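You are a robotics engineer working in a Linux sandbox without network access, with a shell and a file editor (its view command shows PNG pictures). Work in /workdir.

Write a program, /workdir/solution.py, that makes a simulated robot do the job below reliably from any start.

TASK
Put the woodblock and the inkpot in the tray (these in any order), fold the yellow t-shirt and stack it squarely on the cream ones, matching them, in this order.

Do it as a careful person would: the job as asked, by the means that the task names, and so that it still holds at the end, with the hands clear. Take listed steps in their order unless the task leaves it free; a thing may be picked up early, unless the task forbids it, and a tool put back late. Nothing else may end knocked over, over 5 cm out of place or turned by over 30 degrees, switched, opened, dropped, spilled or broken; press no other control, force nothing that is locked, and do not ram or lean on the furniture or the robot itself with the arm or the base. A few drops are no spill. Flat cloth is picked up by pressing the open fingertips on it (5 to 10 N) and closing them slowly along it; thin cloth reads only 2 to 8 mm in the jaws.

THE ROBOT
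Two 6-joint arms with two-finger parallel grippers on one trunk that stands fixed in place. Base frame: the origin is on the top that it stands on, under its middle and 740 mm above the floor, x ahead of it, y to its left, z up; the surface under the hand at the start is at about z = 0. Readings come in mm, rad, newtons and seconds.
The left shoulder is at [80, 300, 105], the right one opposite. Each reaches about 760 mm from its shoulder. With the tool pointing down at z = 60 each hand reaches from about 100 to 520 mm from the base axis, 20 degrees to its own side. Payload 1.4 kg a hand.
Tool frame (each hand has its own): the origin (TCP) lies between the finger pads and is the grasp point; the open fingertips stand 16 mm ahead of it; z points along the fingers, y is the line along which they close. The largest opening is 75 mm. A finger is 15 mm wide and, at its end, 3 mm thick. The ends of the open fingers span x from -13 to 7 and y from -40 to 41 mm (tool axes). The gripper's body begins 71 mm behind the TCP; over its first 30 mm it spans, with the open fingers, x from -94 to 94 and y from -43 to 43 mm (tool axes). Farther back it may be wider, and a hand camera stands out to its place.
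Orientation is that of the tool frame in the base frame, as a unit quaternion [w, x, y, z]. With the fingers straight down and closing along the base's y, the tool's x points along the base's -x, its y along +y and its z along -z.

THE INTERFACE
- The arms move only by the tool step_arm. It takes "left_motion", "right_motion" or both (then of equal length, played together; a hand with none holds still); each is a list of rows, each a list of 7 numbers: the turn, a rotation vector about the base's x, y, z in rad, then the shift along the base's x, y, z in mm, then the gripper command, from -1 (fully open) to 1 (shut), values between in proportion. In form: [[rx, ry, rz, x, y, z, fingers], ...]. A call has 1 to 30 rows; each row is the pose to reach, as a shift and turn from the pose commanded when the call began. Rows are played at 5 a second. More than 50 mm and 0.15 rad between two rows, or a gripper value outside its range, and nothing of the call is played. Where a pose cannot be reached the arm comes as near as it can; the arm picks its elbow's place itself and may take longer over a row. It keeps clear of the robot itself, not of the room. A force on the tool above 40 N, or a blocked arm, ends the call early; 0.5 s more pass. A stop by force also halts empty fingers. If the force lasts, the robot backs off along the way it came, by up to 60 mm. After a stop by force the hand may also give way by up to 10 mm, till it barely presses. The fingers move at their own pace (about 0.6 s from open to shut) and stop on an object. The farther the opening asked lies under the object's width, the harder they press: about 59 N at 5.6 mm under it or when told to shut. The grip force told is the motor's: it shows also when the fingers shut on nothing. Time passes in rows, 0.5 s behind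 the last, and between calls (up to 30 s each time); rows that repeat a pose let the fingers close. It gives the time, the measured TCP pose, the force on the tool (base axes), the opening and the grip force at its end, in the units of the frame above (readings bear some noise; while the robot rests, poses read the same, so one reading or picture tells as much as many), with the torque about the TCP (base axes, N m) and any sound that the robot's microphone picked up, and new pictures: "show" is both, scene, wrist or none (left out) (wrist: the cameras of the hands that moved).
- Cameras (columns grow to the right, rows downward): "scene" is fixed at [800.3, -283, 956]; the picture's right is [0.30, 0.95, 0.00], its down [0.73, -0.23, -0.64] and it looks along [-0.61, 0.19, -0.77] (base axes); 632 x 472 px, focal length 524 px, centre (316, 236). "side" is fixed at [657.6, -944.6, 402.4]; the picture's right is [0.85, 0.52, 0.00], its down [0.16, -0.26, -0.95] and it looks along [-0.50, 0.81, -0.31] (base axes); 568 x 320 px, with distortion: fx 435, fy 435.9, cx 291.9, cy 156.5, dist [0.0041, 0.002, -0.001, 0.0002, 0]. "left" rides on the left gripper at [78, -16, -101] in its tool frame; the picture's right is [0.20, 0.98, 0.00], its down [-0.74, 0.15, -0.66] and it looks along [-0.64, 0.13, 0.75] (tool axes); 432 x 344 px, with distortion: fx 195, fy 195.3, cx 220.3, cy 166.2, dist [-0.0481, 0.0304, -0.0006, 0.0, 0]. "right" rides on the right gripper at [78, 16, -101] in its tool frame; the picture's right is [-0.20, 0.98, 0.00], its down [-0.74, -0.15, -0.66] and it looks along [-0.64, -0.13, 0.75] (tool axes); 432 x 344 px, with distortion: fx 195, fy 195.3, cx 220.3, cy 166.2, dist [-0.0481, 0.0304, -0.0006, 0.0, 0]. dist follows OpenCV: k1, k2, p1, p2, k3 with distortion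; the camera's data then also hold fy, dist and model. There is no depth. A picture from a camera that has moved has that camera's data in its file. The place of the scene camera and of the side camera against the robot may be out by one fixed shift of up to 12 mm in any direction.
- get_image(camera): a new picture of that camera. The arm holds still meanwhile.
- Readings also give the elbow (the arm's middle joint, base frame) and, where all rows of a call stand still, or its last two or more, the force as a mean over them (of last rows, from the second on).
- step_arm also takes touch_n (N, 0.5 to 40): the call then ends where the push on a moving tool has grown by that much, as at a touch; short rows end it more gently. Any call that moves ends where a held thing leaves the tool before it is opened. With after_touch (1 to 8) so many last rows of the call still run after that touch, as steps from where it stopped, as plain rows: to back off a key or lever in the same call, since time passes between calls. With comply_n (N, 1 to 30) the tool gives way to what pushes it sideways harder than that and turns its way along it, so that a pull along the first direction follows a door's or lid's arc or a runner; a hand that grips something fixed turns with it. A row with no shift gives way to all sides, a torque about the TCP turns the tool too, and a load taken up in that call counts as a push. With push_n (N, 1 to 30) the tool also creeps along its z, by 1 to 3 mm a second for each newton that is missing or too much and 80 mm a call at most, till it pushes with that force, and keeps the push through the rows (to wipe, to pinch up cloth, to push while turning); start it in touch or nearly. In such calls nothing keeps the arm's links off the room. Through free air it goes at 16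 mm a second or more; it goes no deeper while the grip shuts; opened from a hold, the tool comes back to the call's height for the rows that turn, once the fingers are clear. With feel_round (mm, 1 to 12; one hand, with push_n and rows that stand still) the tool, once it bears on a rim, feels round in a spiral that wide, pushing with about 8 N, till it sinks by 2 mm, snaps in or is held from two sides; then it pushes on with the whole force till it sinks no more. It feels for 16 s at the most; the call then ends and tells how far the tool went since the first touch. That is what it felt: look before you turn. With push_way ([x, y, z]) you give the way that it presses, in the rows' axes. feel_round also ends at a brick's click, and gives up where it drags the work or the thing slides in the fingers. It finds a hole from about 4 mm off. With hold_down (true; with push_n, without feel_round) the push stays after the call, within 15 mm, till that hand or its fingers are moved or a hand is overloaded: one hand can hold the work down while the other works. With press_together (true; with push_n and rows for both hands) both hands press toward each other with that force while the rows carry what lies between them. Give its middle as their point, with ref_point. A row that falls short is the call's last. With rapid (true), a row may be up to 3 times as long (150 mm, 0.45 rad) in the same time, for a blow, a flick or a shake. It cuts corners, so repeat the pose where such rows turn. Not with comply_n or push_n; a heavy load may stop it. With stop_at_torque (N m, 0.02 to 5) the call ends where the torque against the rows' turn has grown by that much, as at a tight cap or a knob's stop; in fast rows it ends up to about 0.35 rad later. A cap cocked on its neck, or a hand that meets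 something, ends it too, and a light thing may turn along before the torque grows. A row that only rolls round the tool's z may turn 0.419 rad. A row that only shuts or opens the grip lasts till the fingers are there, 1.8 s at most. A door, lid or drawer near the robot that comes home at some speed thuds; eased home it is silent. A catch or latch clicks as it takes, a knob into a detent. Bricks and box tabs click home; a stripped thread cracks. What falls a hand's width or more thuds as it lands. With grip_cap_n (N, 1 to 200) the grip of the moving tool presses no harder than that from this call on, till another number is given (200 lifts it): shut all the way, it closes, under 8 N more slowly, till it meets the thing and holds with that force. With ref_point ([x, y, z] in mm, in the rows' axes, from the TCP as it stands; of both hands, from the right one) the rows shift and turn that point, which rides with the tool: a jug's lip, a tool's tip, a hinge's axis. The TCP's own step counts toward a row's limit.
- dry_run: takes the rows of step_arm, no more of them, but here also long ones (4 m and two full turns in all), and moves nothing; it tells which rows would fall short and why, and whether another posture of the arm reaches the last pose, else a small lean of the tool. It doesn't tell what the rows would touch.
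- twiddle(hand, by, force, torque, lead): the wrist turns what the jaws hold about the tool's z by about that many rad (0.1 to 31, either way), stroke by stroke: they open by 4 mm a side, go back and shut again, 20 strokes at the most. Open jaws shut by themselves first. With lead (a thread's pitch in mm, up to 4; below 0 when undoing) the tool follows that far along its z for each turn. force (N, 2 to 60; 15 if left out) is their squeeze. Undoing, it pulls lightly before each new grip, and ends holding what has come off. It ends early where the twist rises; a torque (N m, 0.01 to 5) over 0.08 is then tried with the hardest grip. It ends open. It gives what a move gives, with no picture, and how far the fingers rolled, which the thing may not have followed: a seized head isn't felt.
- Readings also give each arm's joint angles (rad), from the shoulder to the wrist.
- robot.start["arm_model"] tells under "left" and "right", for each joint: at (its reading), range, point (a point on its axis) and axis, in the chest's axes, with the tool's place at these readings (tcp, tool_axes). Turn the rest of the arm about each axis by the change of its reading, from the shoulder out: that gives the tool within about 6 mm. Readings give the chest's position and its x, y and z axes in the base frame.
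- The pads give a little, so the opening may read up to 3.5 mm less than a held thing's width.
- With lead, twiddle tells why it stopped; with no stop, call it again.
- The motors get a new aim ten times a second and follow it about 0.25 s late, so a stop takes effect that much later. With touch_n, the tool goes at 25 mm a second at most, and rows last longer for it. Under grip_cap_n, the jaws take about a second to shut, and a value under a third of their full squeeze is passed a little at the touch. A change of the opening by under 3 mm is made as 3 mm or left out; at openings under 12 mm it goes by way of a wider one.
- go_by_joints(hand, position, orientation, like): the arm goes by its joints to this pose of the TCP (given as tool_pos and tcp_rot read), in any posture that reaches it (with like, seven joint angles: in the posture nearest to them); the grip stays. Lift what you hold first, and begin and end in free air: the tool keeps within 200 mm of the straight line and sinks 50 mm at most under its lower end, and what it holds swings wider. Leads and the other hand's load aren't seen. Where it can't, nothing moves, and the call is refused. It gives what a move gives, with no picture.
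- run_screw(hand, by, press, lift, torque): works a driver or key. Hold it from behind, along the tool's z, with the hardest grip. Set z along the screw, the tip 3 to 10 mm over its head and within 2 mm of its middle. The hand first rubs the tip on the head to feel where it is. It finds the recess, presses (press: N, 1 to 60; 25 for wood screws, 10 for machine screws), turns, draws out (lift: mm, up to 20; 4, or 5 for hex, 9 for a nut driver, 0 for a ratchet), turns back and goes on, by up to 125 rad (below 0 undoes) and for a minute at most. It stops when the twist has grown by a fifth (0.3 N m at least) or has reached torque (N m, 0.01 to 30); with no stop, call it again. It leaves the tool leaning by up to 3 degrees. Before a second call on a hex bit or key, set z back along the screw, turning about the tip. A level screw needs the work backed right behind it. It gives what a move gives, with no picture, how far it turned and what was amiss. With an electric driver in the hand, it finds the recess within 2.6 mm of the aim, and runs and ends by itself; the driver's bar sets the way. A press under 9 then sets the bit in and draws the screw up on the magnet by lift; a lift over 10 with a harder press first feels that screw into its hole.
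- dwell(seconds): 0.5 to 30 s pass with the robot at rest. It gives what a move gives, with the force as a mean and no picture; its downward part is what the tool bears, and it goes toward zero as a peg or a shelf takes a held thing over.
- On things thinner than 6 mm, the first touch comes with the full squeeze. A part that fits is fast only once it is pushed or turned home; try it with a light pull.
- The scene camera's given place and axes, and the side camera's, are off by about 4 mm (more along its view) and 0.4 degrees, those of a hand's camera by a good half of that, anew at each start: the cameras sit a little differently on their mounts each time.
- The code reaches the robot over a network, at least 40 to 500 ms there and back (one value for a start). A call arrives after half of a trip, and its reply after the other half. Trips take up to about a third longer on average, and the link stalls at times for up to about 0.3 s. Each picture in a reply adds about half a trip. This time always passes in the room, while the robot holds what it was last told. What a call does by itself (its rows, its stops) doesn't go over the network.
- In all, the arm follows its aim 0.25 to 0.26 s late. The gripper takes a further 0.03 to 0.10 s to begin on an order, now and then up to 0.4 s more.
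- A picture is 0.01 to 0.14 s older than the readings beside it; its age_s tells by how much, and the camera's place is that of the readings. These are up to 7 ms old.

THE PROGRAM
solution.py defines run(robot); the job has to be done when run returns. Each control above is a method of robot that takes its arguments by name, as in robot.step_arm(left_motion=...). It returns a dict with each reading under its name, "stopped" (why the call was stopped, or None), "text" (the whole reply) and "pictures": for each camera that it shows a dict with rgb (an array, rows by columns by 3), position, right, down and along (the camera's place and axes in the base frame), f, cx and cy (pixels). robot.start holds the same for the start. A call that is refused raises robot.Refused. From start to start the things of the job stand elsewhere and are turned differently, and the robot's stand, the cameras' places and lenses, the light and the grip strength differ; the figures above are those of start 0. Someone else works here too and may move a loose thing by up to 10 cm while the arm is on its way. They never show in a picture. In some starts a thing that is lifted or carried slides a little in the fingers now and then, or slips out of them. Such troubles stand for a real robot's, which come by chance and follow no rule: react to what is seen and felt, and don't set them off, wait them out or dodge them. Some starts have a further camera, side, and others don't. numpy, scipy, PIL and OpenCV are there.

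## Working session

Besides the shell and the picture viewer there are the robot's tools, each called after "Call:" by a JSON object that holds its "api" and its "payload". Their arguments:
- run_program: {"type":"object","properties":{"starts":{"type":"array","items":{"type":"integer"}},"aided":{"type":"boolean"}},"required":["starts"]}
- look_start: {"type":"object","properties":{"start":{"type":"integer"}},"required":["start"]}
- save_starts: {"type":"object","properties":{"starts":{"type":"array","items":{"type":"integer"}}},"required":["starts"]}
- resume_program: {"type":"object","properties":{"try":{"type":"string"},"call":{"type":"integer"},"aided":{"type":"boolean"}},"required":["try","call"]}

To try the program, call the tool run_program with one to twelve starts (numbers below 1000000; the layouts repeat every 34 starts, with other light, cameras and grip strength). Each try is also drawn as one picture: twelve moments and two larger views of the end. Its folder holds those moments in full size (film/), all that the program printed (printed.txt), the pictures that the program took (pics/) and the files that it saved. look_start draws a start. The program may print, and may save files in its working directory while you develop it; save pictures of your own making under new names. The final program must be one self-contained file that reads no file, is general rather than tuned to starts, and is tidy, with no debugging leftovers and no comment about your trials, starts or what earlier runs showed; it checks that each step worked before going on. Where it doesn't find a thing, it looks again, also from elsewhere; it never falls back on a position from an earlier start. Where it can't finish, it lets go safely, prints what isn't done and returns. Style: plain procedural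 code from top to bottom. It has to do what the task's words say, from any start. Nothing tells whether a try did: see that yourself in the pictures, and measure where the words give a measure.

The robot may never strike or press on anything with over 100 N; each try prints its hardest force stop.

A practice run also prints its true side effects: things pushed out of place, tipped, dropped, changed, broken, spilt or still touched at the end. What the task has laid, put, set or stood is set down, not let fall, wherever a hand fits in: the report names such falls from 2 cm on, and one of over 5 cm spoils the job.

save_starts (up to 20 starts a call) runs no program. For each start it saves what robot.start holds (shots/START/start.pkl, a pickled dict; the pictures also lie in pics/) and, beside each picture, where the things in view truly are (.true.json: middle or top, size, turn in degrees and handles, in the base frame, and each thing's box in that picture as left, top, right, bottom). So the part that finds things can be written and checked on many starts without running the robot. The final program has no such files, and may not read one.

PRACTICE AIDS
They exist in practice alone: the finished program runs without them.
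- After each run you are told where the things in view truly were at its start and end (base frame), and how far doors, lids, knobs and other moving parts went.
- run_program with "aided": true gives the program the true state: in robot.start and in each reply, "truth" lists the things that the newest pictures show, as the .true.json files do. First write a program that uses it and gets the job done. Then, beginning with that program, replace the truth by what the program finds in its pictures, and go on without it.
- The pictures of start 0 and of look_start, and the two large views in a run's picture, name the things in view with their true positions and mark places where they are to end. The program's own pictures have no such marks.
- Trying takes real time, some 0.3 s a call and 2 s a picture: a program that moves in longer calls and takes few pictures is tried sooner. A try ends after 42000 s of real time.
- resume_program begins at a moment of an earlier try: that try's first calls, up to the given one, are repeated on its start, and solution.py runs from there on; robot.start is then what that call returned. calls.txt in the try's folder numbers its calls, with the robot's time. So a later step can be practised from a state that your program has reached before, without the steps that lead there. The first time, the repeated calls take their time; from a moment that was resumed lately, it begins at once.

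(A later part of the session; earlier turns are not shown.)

View /workdir/pics/m.png

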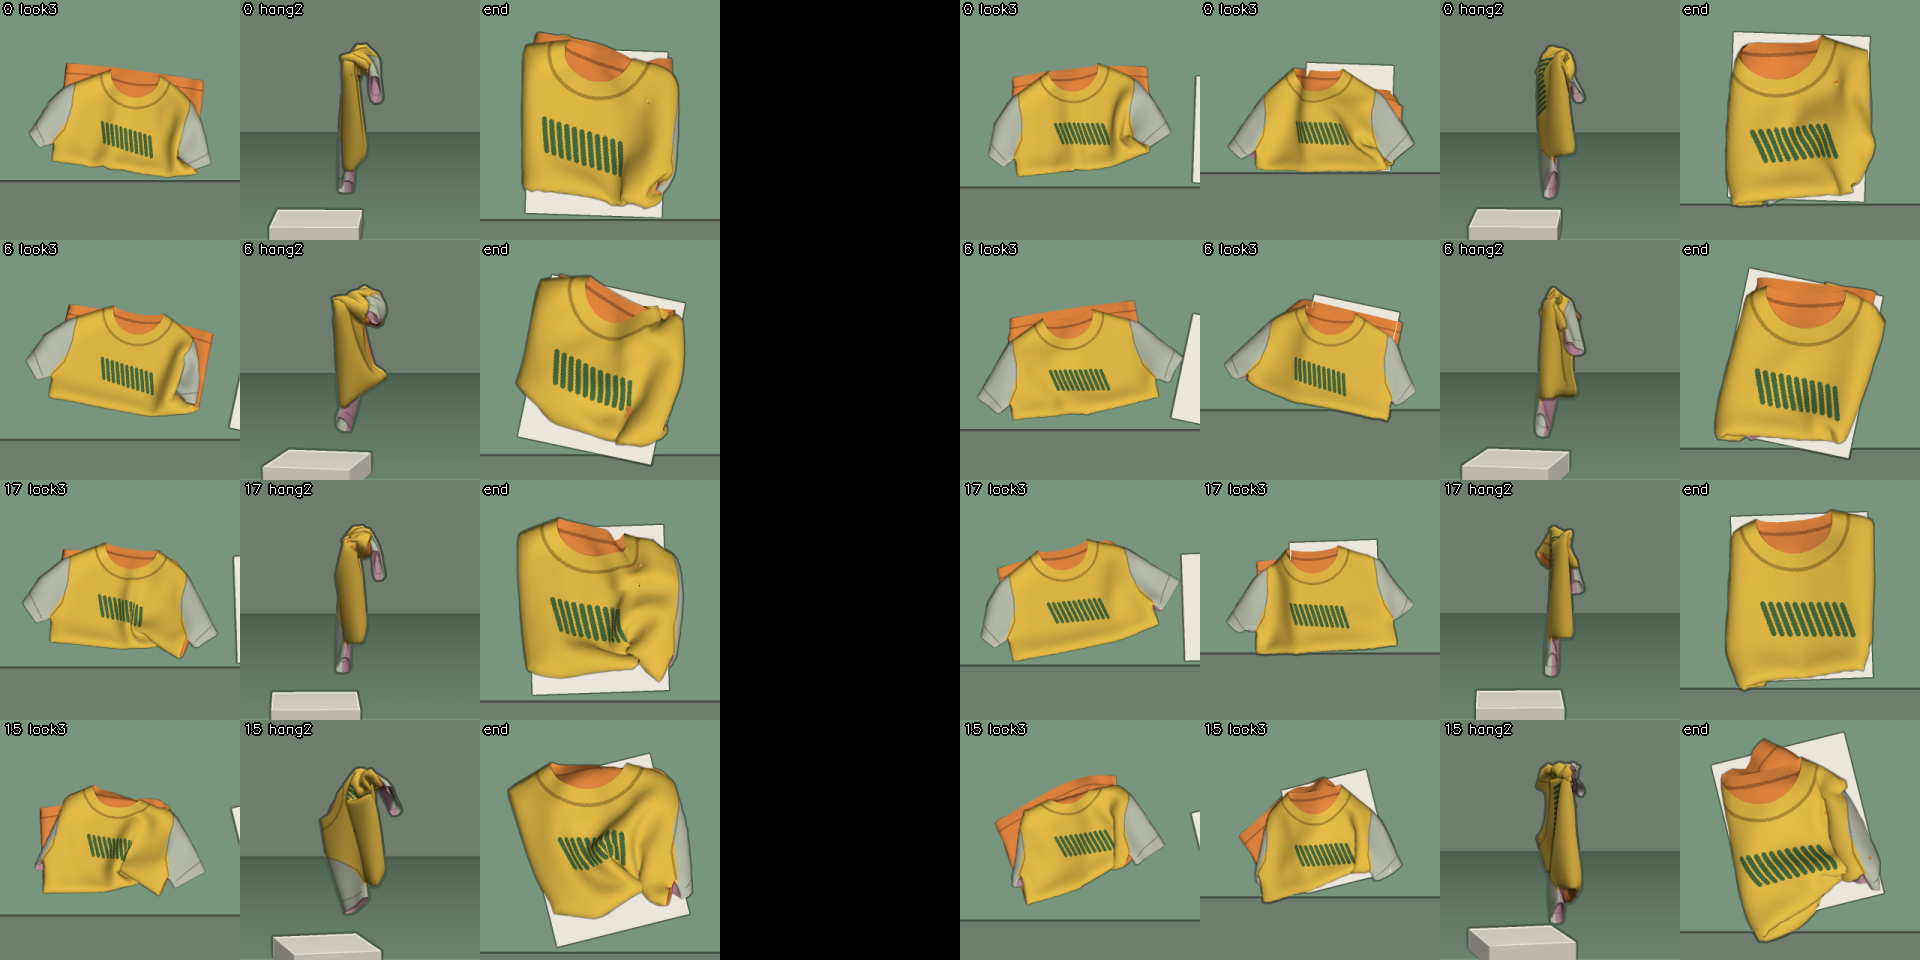

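```bash
cd /workdir; wc -l src/*.py dev/*.py
```

```text
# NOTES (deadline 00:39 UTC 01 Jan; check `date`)
## Simulator cost
- run_program: 12 starts run in PARALLEL, ~50 real s per sim s (30 alone); cloth at rest ~6. push_n pinches are very slow (4-13 sim s). Reply is ~1000 tokens/start + prints -> print little, log to log.pkl.
- A row out of reach ends the call with stopped=None (text has 'out of reach'); own IK in dev/kin.py matches readings.
- "arm would meet the robot's body" when right TCP is within ~150 mm of its base (60,-300).
## Layouts (34, shots/N has start.pkl + truth; truths.txt)
- heap has the same shape in all layouts (shift + yaw 142..177 of centre->neck). Heap frame u->neck: sleeve C corner (78,-98), other C corner (118,-27), sleeve D corner (-94,79); truth own C (72,-84), D (-72,61).
- table front edge x=480..580, right edge y=-770..-420; board right edge y=-162..+255 (mostly ~-110), pile y=-27..376, collar of the pile toward the robot. Arm plate x<100,y -400..-200.
- left arm pinch reach r<=640 from (60,300) (tilt<=35-40, camera low), tool-down reach 468.
## Shirt: two-layer tube, body ~325 wide x ~440, sleeves droop, span ~500, fern on front. Target 189x229.
- run 004: right drags C to the left arm, left pinches C, right pinches D, lift+stretch (span 450-490), drag toward robot -> nearly flat, FRONT UP, collar (100 mm) flopped under, sleeve C often twisted. Hanging, front faces +x.
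## Files: dev/kin.py (ik/fk), dev/lib1.py (motion lib), dev/util.py (proj, topview, log, pics), dev/mont.py, dev/fake.py
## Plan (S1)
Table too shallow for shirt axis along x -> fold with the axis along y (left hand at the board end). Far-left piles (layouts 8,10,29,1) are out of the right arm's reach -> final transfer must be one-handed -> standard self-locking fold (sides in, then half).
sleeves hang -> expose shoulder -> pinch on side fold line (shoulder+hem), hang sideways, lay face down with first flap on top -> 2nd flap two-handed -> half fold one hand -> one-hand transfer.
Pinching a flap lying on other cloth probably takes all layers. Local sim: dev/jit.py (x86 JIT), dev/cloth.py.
## Context 2: use 23:42 UTC 31 Dec as the hard deadline.
P8 (primary): A drag C, B sleeve hang+lay, mid-pinch half fold (2 hands, lay away from robot, chest up), pinch on side fold line (collar end + fold end), Z-lay on the pile.
   265 src/a_arms.py
   158 src/b_eyes.py
    52 src/c_hands.py
   160 src/p_probe.py
   218 dev/cloth.py
    43 dev/fake.py
   183 dev/jit.py
    26 dev/kin.py
    84 dev/lab.py
    60 dev/lib0.py
   105 dev/lib1.py
    17 dev/mont.py
    21 dev/p1.py
    52 dev/p2.py
   131 dev/sim.py
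    11 dev/t1.py
    12 dev/t2.py
    12 dev/t3.py
    22 dev/t4.py
    18 dev/t5.py
    37 dev/util.py
  1687 total
```

```bash
cd /workdir; cat src/a_arms.py
```

```text
import cv2
import numpy as np
from scipy.spatial.transform import Rotation

# Lengths are in mm and angles in degrees, in the base frame.
HANDS = ("left", "right")
OTHER = {"left": "right", "right": "left"}
BASE = {"left": np.array([60.0, 300.0, 0.0]), "right": np.array([60.0, -300.0, 0.0])}
DOWN = np.diag([-1.0, 1.0, -1.0])
TIP = 16.0
UPPER_ARM, FOREARM, WRIST, KNEE = 264.0, 252.3, 74.1, 0.24
WRIST_TO_TIP = np.array([44.0, 0.0, 166.3 + TIP])
LIMITS = np.array([[-2.58, 2.58], [-1.536, 2.059], [0.035, 3.054],
                   [-1.536, 1.536], [-1.536, 1.536], [-2.059, 2.059]])
# Balls that cover a hand (tool axes, from the fingertips) and their radii; the arm's balls follow.
HAND_BALLS = np.array([[-3, 0, -18], [-24, 0, -56], [-20, -30, -98], [-20, 30, -98], [-68, -30, -98], [-68, 30, -98],
                       [-44, 0, -145], [-44, 0, -185], [80, 0, -120], [25, 0, -137]], float)
RADII = np.array([18, 34, 30, 30, 30, 30, 36, 42, 22, 16, 42, 44, 36, 36, 44, 50, 36, 36, 46], float)
LEANS, SWAYS = np.arange(-45.0, 106.0, 5.0), np.arange(-75.0, 76.0, 5.0)

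now = {}


class Trouble(Exception):
    """A step has failed in a way that trying again has not mended."""


# ---------------------------------------------------------------- geometry

def wrap(angle):
    return (angle + 180.0) % 360.0 - 180.0


def unit(heading):
    return np.array([np.cos(np.radians(heading)), np.sin(np.radians(heading))])


def heading_of(vector):
    return np.degrees(np.arctan2(vector[1], vector[0]))


def placed(frame, along, across):
    """The point so far along a frame's axis and so far to its left; a frame is (x, y, heading)."""
    return np.asarray(frame[:2]) + along * unit(frame[2]) + across * unit(frame[2] + 90)


def in_frame(frame, points):
    return (np.asarray(points)[..., :2] - frame[:2]) @ np.array([unit(frame[2]), unit(frame[2] + 90)]).T


def radial(hand, point):
    return heading_of(np.asarray(point[:2]) - BASE[hand][:2])


def attitude(yaw, lean, sway):
    """Tool axes. The fingers close along yaw + 90, lean toward yaw and sway toward yaw + 90."""
    lean, sway = np.broadcast_arrays(np.radians(lean), np.radians(sway))
    tilt = Rotation.from_rotvec(np.stack([sway, -lean, 0 * lean], -1).reshape(-1, 3)).as_matrix()
    turn = Rotation.from_rotvec([0, 0, np.radians(yaw)]).as_matrix()
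    return (turn @ tilt @ DOWN).reshape(lean.shape + (3, 3))


# ---------------------------------------------------------------- the arms

def tool_axes(hand):
    return Rotation.from_quat(np.roll(now[hand + "_tcp_rot"], -1)).as_matrix()


def tip_of(hand):
    return np.array(now[hand + "_tool_pos"]) + TIP * tool_axes(hand)[:, 2]


def attitude_of(hand):
    """Yaw, lean and sway of a hand as it stands."""
    axes = tool_axes(hand)
    pivot = np.cross([0, 0, -1], axes[:, 2])
    tilt = pivot * np.arccos(np.clip(-axes[2, 2], -1, 1)) / max(np.linalg.norm(pivot), 1e-9)
    yaw = heading_of(-Rotation.from_rotvec(-tilt).apply(axes[:, 0]))
    yaw = radial(hand, tip_of(hand)) + wrap(yaw - radial(hand, tip_of(hand)))
    return yaw, -np.degrees(tilt[:2] @ unit(yaw + 90)), np.degrees(tilt[:2] @ unit(yaw))


def arm_shape(hand, tip, axes):
    """For fingertips at tip with any number of attitudes: the strain of each, and the arm's balls."""
    wrist = tip - axes @ WRIST_TO_TIP - BASE[hand]
    swing = np.arctan2(wrist[..., 1], wrist[..., 0])
    c, s = np.cos(swing)[..., None], np.sin(swing)[..., None]
    ahead, aside = c * axes[..., 0, :] + s * axes[..., 1, :], c * axes[..., 1, :] - s * axes[..., 0, :]
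    pitch = np.arctan2(ahead[..., 2], axes[..., 2, 2])
    pitch = pitch + 2 * np.pi * (pitch < -1)
    r = np.hypot(wrist[..., 0], wrist[..., 1]) - 20 - WRIST * np.sin(pitch)
    z = wrist[..., 2] - 105 - WRIST * np.cos(pitch)
    span = np.hypot(r, z)
    bend = np.arccos(np.clip((span ** 2 - UPPER_ARM ** 2 - FOREARM ** 2) / (2 * UPPER_ARM * FOREARM), -1, 1))
    lift = np.arctan2(r, z) - np.arctan2(FOREARM * np.sin(bend), UPPER_ARM + FOREARM * np.cos(bend))
    joints = np.stack([swing, lift, bend + KNEE, pitch - lift - bend - KNEE, np.arcsin(np.clip(-aside[..., 2], -1, 1)),
                       np.arctan2(aside[..., 0], aside[..., 1])], -1)
    margin = np.minimum(joints - LIMITS[:, 0], LIMITS[:, 1] - joints).min(-1)
    elbow = UPPER_ARM * np.stack([np.sin(lift), np.cos(lift)], -1)
    knee = elbow - 55 * np.stack([np.cos(lift + bend + KNEE), -np.sin(lift + bend + KNEE)], -1)
    end = np.stack([r, z], -1)
    motor = end + np.stack([WRIST * np.sin(pitch) - 64 * np.cos(pitch), WRIST * np.cos(pitch) + 64 * np.sin(pitch)], -1)
    links = np.stack([motor, end, (2 * end + knee) / 3, (end + 2 * knee) / 3, knee, elbow, elbow * 0.68, elbow * 0.36,
                      elbow * 0], -2) + [20, 105]
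    links = np.stack([c * links[..., 0], s * links[..., 0], links[..., 1]], -1) + BASE[hand]
    balls = np.concatenate([tip + np.einsum("...ij,kj->...ki", axes, HAND_BALLS), links], -2)
    own = gap(balls[..., :10, :], RADII[:10], balls[..., -3:, :], RADII[-3:])
    pole = (np.hypot(balls[..., 0], balls[..., 1]) - RADII).min(-1) - 45
    floor = (balls[..., 2:, 2] - RADII[2:]).min(-1) - 45
    strain = (barrier(margin, 0.16, 0.03) + barrier(UPPER_ARM + FOREARM - span, 32, 6) + barrier(own, 45, 20)
              + barrier(pole, 20, 0) + barrier(floor, 15, -25))
    return strain, balls


def barrier(value, easy, hard):
    """A cost that is 0 from easy on, 1 at hard, and grows steeply beyond."""
    excess = np.maximum((easy - value) / (easy - hard), 0)
    return excess ** 2 + 10 * np.maximum(excess - 1, 0)


def gap(balls, radii, others, other_radii):
    square = ((balls ** 2).sum(-1)[..., None] + (others ** 2).sum(-1)[..., None, :]
              - 2 * balls @ np.swapaxes(others, -1, -2))
    return (np.sqrt(np.maximum(square, 0)) - radii[:, None] - other_radii).min((-1, -2))


def crowding(balls, others):
    return barrier(gap(balls, RADII, others, RADII), 45, 12)


def balls_of(hand):
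    return arm_shape(hand, tip_of(hand), tool_axes(hand))[1]


def grip_options(hand, point, yaws):
    """Level attitudes at a point for these (yaw, cost), the easiest first: (cost, yaw, lean, balls)."""
    leans = np.arange(-30.0, 46.0, 5.0)
    options = []
    for yaw, cost in yaws:
        costs = cost + (leans / 50) ** 2 + ((yaw - radial(hand, point)) / 150) ** 2
        for rise in (35, 0):
            strain, balls = arm_shape(hand, np.add(point, [0, 0, rise]), attitude(yaw, leans, 0))
            costs = costs + strain
        options += zip(costs, [yaw] * len(leans), leans, balls)
    return sorted(options, key=lambda option: option[0])[:80]


def yaws_for(hand, point, closing, slack):
    """The yaws that close the fingers along this heading, or within slack of it, each with its cost."""
    return [(radial(hand, point) + wrap(closing - 90 + half_turn + off - radial(hand, point)), (off / 25) ** 2)
            for half_turn in (0, 180) for off in np.arange(-slack, slack + 1, 5)]


def best_grips(options):
    """Of each hand's options, those that are easiest together: their cost, the yaws and the leans."""
    lists = list(options.values())
    total = np.array([option[0] for option in lists[0]])
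    if len(lists) == 2:
        first, second = (np.array([option[3] for option in each]) for each in lists)
        total = total[:, None] + [option[0] for option in lists[1]] + crowding(first[:, None], second)
    picks = {hand: options[hand][k] for hand, k in zip(options, np.unravel_index(total.argmin(), total.shape))}
    return total.min(), {hand: picks[hand][1] for hand in picks}, {hand: picks[hand][2] for hand in picks}


def easiest_leans(costs, first):
    """The smooth sequence of (lean, sway) from first on that has the least sum of the rows' costs."""
    total = costs[0] + ((LEANS[:, None] - first[0]) ** 2 + (SWAYS - first[1]) ** 2) / 150
    total[(abs(LEANS[:, None] - first[0]) > 18) | (abs(SWAYS - first[1]) > 18)] += 1e4
    steps = np.arange(-3, 4)
    effort = (steps[:, None] ** 2 + steps ** 2).ravel() / 12
    choices = []
    for cost in costs[1:]:
        near = np.lib.stride_tricks.sliding_window_view(np.pad(total, 3, constant_values=1e9), (7, 7))
        near = near.reshape(total.shape + (49,)) + effort
        choices.append(near.argmin(-1))
        total = near.min(-1) + cost
    cells = [np.unravel_index(total.argmin(), total.shape)]
    for choice in reversed(choices):
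        i, j = cells[-1]
        cells.append((i + choice[i, j] // 7 - 3, j + choice[i, j] % 7 - 3))
    return cells[::-1]


def sample_ways(ways, speed):
    """Rows (x, y, z, yaw, opening) through the waypoints, equally many for each hand."""
    rows = {hand: [np.array([*tip_of(hand), attitude_of(hand)[0], now["opening"][hand]])] for hand in ways}
    for k in range(max(len(way) for way in ways.values())):
        goals = {}
        for hand, way in ways.items():
            goals[hand] = rows[hand][-1].copy()
            given = way[min(k, len(way) - 1)]
            goals[hand][:len(given)] = given
        count = max(max(np.linalg.norm(goals[hand][:3] - rows[hand][-1][:3]) / (speed / 5),
                        abs(goals[hand][3] - rows[hand][-1][3]) / 15, 1) for hand in ways)
        for hand in ways:
            rows[hand] += list(np.linspace(rows[hand][-1], goals[hand], int(np.ceil(count - 0.2)) + 1)[1:])
    return {hand: np.array(rows[hand][1:]) for hand in ways}


def plan(ways, speed, leans):
    """Rows (tip, axes, opening) for each hand, leant so as to reach and to keep clear of the other arm."""
    rows = sample_ways(ways, speed)
    spare = max([np.ceil(max(abs(attitude_of(hand)[1] - lean), abs(attitude_of(hand)[2])) / 15) - len(rows[hand])
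                 for hand, lean in leans.items()] + [0])
    axes, costs, balls, chosen = {}, {}, {}, {}
    for hand in ways:
        rows[hand] = np.vstack([rows[hand][:1]] * int(spare) + [rows[hand]])
        wish = ((LEANS[:, None] - leans.get(hand, 0)) ** 2 + SWAYS ** 2) / 90 ** 2
        axes[hand] = [attitude(row[3], LEANS[:, None], SWAYS) for row in rows[hand]]
        strains, balls[hand] = zip(*[arm_shape(hand, row[:3], each) for row, each in zip(rows[hand], axes[hand])])
        costs[hand] = np.array(strains) + wish
        if hand in leans:
            costs[hand][-1] += 1e3 * (wish > 1e-6)
    count = len(rows[hand])
    taken = {hand: [balls_of(hand)] * count for hand in HANDS if hand not in ways}
    for hand in list(ways) * len(ways):
        crowd = [crowding(mine, others) for mine, others in zip(balls[hand], taken.get(OTHER[hand], []))]
        total = costs[hand] + (np.array(crowd) if crowd else 0)
        chosen[hand] = easiest_leans(total, attitude_of(hand)[1:])
        taken[hand] = [each[cell] for each, cell in zip(balls[hand], chosen[hand])]
        now.setdefault("strain", {})[hand] = [round(float(each[cell]), 1) for each, cell in zip(total, chosen[hand])]
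    return {hand: [(row[:3], each[cell], row[4]) for row, each, cell in zip(rows[hand], axes[hand], chosen[hand])]
            for hand in ways}


def play(rows, **options):
    """Runs rows (tip, axes, opening) as shifts from where the hands stand; tells whether they ran through."""
    count = len(next(iter(rows.values())))
    for first in range(0, count, 30):
        call = dict(options)
        if first + 30 < count:
            call.pop("show", None)
        for hand in rows:
            here, facing = np.array(now[hand + "_tool_pos"]), tool_axes(hand)
            motion = [[*Rotation.from_matrix(axes @ facing.T).as_rotvec(), *(tip - TIP * axes[:, 2] - here),
                       1 - opening / 37.5] for tip, axes, opening in rows[hand][first:first + 30]]
            call[hand + "_motion"] = np.array(motion).tolist()
            now["opening"][hand] = rows[hand][first:first + 30][-1][2]
        if "push_n" not in call and "touch_n" not in call:
            call["rapid"] = True
        now.update(now["robot"].step_arm(**call))
        if now["stopped"] or "out of reach" in now["text"]:
            return False
    return True


def soften(rows):
    """The rows, with more put in wherever a turn between two of them would be too long for the arm."""
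    last = {hand: (tip_of(hand), tool_axes(hand)) for hand in rows}
    result = {hand: [] for hand in rows}
    for step in zip(*rows.values()):
        turns = {hand: Rotation.from_matrix(row[1] @ last[hand][1].T).as_rotvec() for hand, row in zip(rows, step)}
        parts = 1 + int(max(np.linalg.norm(turn) for turn in turns.values()) / 0.44)
        for hand, (tip, axes, opening) in zip(rows, step):
            for share in np.arange(1, parts + 1) / parts:
                result[hand].append((last[hand][0] + share * (tip - last[hand][0]),
                                     Rotation.from_rotvec(share * turns[hand]).as_matrix() @ last[hand][1], opening))
            last[hand] = (tip, axes)
    return result


def move(ways, speed=350, leans=None, wait=0, **options):
    """Takes the fingertips through waypoints (x, y, z[, yaw[, opening]]); a hand in leans ends level with that lean."""
    rows = soften(plan(ways, speed, leans or {}))
    return play({hand: rows[hand] + rows[hand][-1:] * wait for hand in rows}, **options)
```

```bash
cd /workdir; cat src/b_eyes.py src/c_hands.py
```

```text
# ---------------------------------------------------------------- seeing

CELL = 2.0
CORNER = np.array([0.0, -840.0])
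GRID = np.stack(np.meshgrid(np.arange(0, 680, CELL), np.arange(-840, 760, CELL), indexing="ij"), -1)


def project(camera, points):
    """Pixels of points, and their depths."""
    rays = np.asarray(points, float) - camera["position"]
    depth = rays @ camera["along"]
    x, y = (rays @ camera[axis] / np.maximum(depth, 1.0) for axis in ("right", "down"))
    x, y = np.clip(x, -3, 3), np.clip(y, -3, 3)
    if camera.get("dist") is not None:
        k1, k2, p1, p2, k3 = camera["dist"]
        r = np.minimum(x * x + y * y, 3.0)
        scale = 1 + r * (k1 + r * (k2 + r * k3))
        x, y = (x * scale + 2 * p1 * x * y + p2 * (r + 2 * x * x), y * scale + p1 * (r + 2 * y * y) + 2 * p2 * x * y)
    return np.stack([camera["f"] * x + camera["cx"], camera.get("fy", camera["f"]) * y + camera["cy"]], -1), depth


def at_height(points, z):
    points = np.asarray(points, float)
    return np.concatenate([points, np.broadcast_to(z, points.shape[:-1])[..., None]], -1)


def from_above(camera, image, z, grid=GRID):
    """An image of the camera's, drawn onto a level grid at height z; 0 where the camera does not look."""
    pixels = project(camera, at_height(grid, z))[0].astype(np.float32)
    return cv2.remap(image, pixels[..., 0], pixels[..., 1], cv2.INTER_LINEAR)


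def read_map(image, points):
    """The values of a map at points on the table."""
    cells = ((np.asarray(points) - CORNER) / CELL).astype(np.float32)
    flat = cells.reshape(-1, 2)
    flat = np.pad(flat, ((0, -len(flat) % 256), (0, 0))).reshape(-1, 256, 2)
    values = cv2.remap(image.astype(np.float32), flat[..., 1], flat[..., 0], cv2.INTER_LINEAR)
    return values.ravel()[:cells.size // 2].reshape(cells.shape[:-1])


def shadow_of(camera, balls, margin):
    """The pixels that these balls of an arm cover."""
    mask = np.zeros(camera["rgb"].shape[:2], np.uint8)
    pixels, depths = project(camera, balls)
    for pixel, depth, radius in zip(pixels, depths, RADII):
        if depth > radius:
            cv2.circle(mask, tuple(pixel.astype(int)), int(camera["f"] * (radius + margin) / depth), 1, -1)
    return mask > 0


def own_fingers(camera, hand):
    """The pixels of a hand's camera that show the hand itself."""
    mask = np.zeros(camera["rgb"].shape[:2], np.uint8)
    half = now[hand + "_grip_width"] / 2
    parts = [[(x, side * (half + y), z) for x, y, z in
              ((6, -1, 1), (6, 5, 1), (-13, -1, 1), (-13, 5, 1), (-80, -1, -80), (-80, 27, -80),
               (-2, -1, -80), (-2, 27, -75), (-2, 25, -62))] for side in (-1, 1)]
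    parts.append([(x, y, z) for x in (-4, -90) for y in (-58, 58) for z in (-84, -150)])
    for part in parts:
        pixels = project(camera, tip_of(hand) + np.array(part) @ tool_axes(hand).T)[0]
        cv2.fillConvexPoly(mask, cv2.convexHull(pixels.astype(np.int32)), 1)
    return cv2.dilate(mask, np.ones((7, 7), np.uint8)) > 0


def look(name):
    """A picture with its colours as log ratios, and the pixels that the arms leave free."""
    pictures = now.get("pictures") or {}
    camera = dict(pictures[name] if name in pictures else now["robot"].get_image(camera=name)["pictures"][name])
    red, green, blue = np.moveaxis(np.log(cv2.GaussianBlur(camera["rgb"].astype(np.float32), (0, 0), 0.7) + 4), 2, 0)
    camera.update(warm=red - green, golden=green - blue, bright=green)
    covered = [own_fingers(camera, hand) if hand == name else shadow_of(camera, balls_of(hand), 12) for hand in HANDS]
    camera["free"] = ~(covered[0] | covered[1])
    return camera


def yellow_in(camera):
    """+1 where a picture shows the yellow shirt, -1 where it shows something else, 0 where an arm is in the way."""
    score = np.clip(np.minimum(camera["golden"] - 0.48, camera["golden"] - 1.3 * camera["warm"] - 0.3) / 0.08, -1, 1)
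    return np.where(camera["free"], score, np.maximum(score, 0)).astype(np.float32)


def outline_of(mask):
    """Points along the border of the largest patch of a map."""
    contours = cv2.findContours(mask.astype(np.uint8), cv2.RETR_EXTERNAL, cv2.CHAIN_APPROX_NONE)[0]
    return CORNER + CELL * max(contours, key=cv2.contourArea)[:, 0, ::-1] if contours else np.zeros((0, 2))


def shirt_map(camera, z):
    """The yellow shirt from above: +1 on it (its print too), -1 beside it, 0 where that is not seen."""
    seen = from_above(camera, yellow_in(camera), z)
    contours = cv2.findContours(cv2.morphologyEx((seen > 0.1).astype(np.uint8), cv2.MORPH_OPEN, np.ones((2, 2))),
                                cv2.RETR_EXTERNAL, cv2.CHAIN_APPROX_NONE)[0]
    patch = np.zeros(seen.shape, np.uint8)
    for contour in contours:
        if cv2.contourArea(contour) * CELL ** 2 > 5000:
            cv2.drawContours(patch, [contour], -1, 1, -1)
    core, near = cv2.erode(patch, np.ones((3, 3))) > 0, cv2.dilate(patch, np.ones((5, 5))) > 0
    return np.where(core, 1, np.where(near, seen, -abs(seen))).astype(np.float32)


def distance_to_edge(shirt):
    """Signed distance to the shirt's edge, positive outside."""
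    inside = (shirt > 0).astype(np.uint8)
    return CELL * (cv2.distanceTransform(1 - inside, cv2.DIST_L2, 5) - cv2.distanceTransform(inside, cv2.DIST_L2, 5)
                   + inside - 0.5)


def find_collar(shirt):
    """The misfit and the frame of the best match to the line of the shoulders: between the neck's points, down the body."""
    outline = outline_of(shirt > 0)
    if len(outline) < 100:
        return np.inf, None
    across = np.arange(-114.0, 115.0, 6.0)
    line = np.stack([np.interp(abs(across), [0, 25, 40, 54, 67, 100, 120], [13, 12, 8, 0, 10, 29, 40]), across], -1)
    weights = np.interp(abs(across), [70, 114], [1, 0.25])
    distance = distance_to_edge(shirt)

    def misfit(frames):
        along = np.stack([np.cos(np.radians(frames[:, 2:])), np.sin(np.radians(frames[:, 2:]))], -1)
        points = frames[:, None, :2] + line[:, :1] * along + line[:, 1:] * along[..., ::-1] * [-1, 1]
        beyond, within = read_map(shirt, points - 9 * along), read_map(shirt, points + 12 * along)
        errors = np.where(abs(beyond) < 0.05, 3, np.minimum(abs(read_map(distance, points)), 9))
        return (errors + 4 * (beyond > 0.5) + 4 * (within < -0.5)) @ weights / weights.sum()

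    chords = np.roll(outline, -20, 0) - np.roll(outline, 20, 0)
    frames = np.array([(*(point - 13 * unit(heading)), heading) for point, chord in zip(outline[::2], chords[::2])
                       for heading in heading_of(chord) + np.array([-98, -90, -82, 82, 90, 98])])
    nudges = np.stack(np.meshgrid(*[np.arange(-3, 4)] * 3), -1).reshape(-1, 3)
    frames = (frames[np.argsort(misfit(frames))[:5], None] + nudges * [1.3, 1.3, 1.3]).reshape(-1, 3)
    costs = misfit(frames)
    best = frames[costs.argmin()]
    return costs.min(), np.array([best[0], best[1], wrap(best[2])])


def edge_along(shirt, start, heading, length):
    """How far from start, going along heading, the shirt is first seen; nan where its edge is hidden."""
    steps = np.arange(0.0, length)
    values = read_map(shirt, start + steps[:, None] * unit(heading))
    first = np.argmax(values > 0.1)
    return steps[first] - 0.5 if first > 4 and values[first - 4] < -0.3 else np.nan


def hand_offset(hand, shirt, z, guess):
    """How far from its place in the map the hand's own camera sees the shirt, close round the fingertips."""
    reach = np.arange(-110.0, 111.0, CELL)
    grid = tip_of(hand)[:2] + np.stack(np.meshgrid(reach, reach, indexing="ij"), -1)
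    camera = look(hand)
    seen = from_above(camera, yellow_in(camera), z, grid) * np.exp(-(reach[:, None] ** 2 + reach ** 2) / (2 * 50 ** 2))
    shifts = np.arange(-34.0, 35.0, CELL)
    wide = np.arange(-144.0, 145.0, CELL)
    mapped = read_map(shirt, tip_of(hand)[:2] - guess + np.stack(np.meshgrid(wide, wide, indexing="ij"), -1))
    seen = seen.astype(np.float32)
    clash = (cv2.matchTemplate(abs(mapped), abs(seen), cv2.TM_CCORR) - cv2.matchTemplate(mapped, seen, cv2.TM_CCORR))
    clash = cv2.resize(clash + (shifts[:, None] ** 2 + shifts ** 2) * 0.15, None, fx=3, fy=3, interpolation=cv2.INTER_CUBIC)
    return guess - (shifts[0] + (np.array(np.unravel_index(clash.argmin(), clash.shape)) - 1) * CELL / 3)


# ---------------------------------------------------------------- moves of the hands

TRAVEL = 140.0


def here(hand):
    return np.array([*tip_of(hand), attitude_of(hand)[0]])


def swing(hand, goal, yaw, opening):
    """Waypoints up to the height of travel and round the arm's base to goal."""
    start = here(hand)
    start[2] = max(start[2], TRAVEL)
    polar = [(np.linalg.norm(point[:2] - BASE[hand][:2]), radial(hand, point), point[2], roll - radial(hand, point))
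             for point, roll in ((start, start[3]), (np.asarray(goal), yaw))]
    return [start] + [(*(BASE[hand][:2] + r * unit(heading)), z, heading + roll, opening)
                      for r, heading, z, roll in np.linspace(*polar, 4)[1:]]


def hidden_share(camera, balls, points):
    rays = points - camera["position"]
    rays /= np.linalg.norm(rays, axis=1, keepdims=True)
    centres = balls - camera["position"]
    return ((centres ** 2).sum(1) - (rays @ centres.T) ** 2 < (RADII + 15) ** 2).any(1).mean()


def clear_view(frame, length, width, hands=HANDS):
    """Takes the hands out of the scene camera's view of this rectangle, and returns its picture."""
    points = at_height([placed(frame, a * length, b * width) for a in np.linspace(-0.5, 0.5, 9)
                        for b in np.linspace(-0.5, 0.5, 9)], 20.0)
    ways = {}
    for hand in hands:
        options = []
        for heading in range(-105, 61, 15) if hand == "right" else range(-30, 31, 15):
            for reach, z in ((220, 170), (380, 170)):
                tip = np.array([*(BASE[hand][:2] + reach * unit(heading)), z])
                strain, balls = arm_shape(hand, tip, attitude(heading, 10, 0))
                cost = (hidden_share(now["scene"], balls, points) + np.linalg.norm(tip - tip_of(hand)) / 8000
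                        + strain / 10 + (abs(tip[1]) < 110))
                options.append((cost, heading, *tip))
        _, heading, *tip = min(options)
        ways[hand] = swing(hand, tip, heading, now["opening"][hand])
    move(ways, 600, show="both")
    return look("scene")


def let_go(hands, opening=40):
    """Opens the fingers where they are and draws them up."""
    play({hand: [(tip_of(hand) + [0, 0, rise], tool_axes(hand), opening) for rise in (0, 0, 12, 40)]
          for hand in hands})
```

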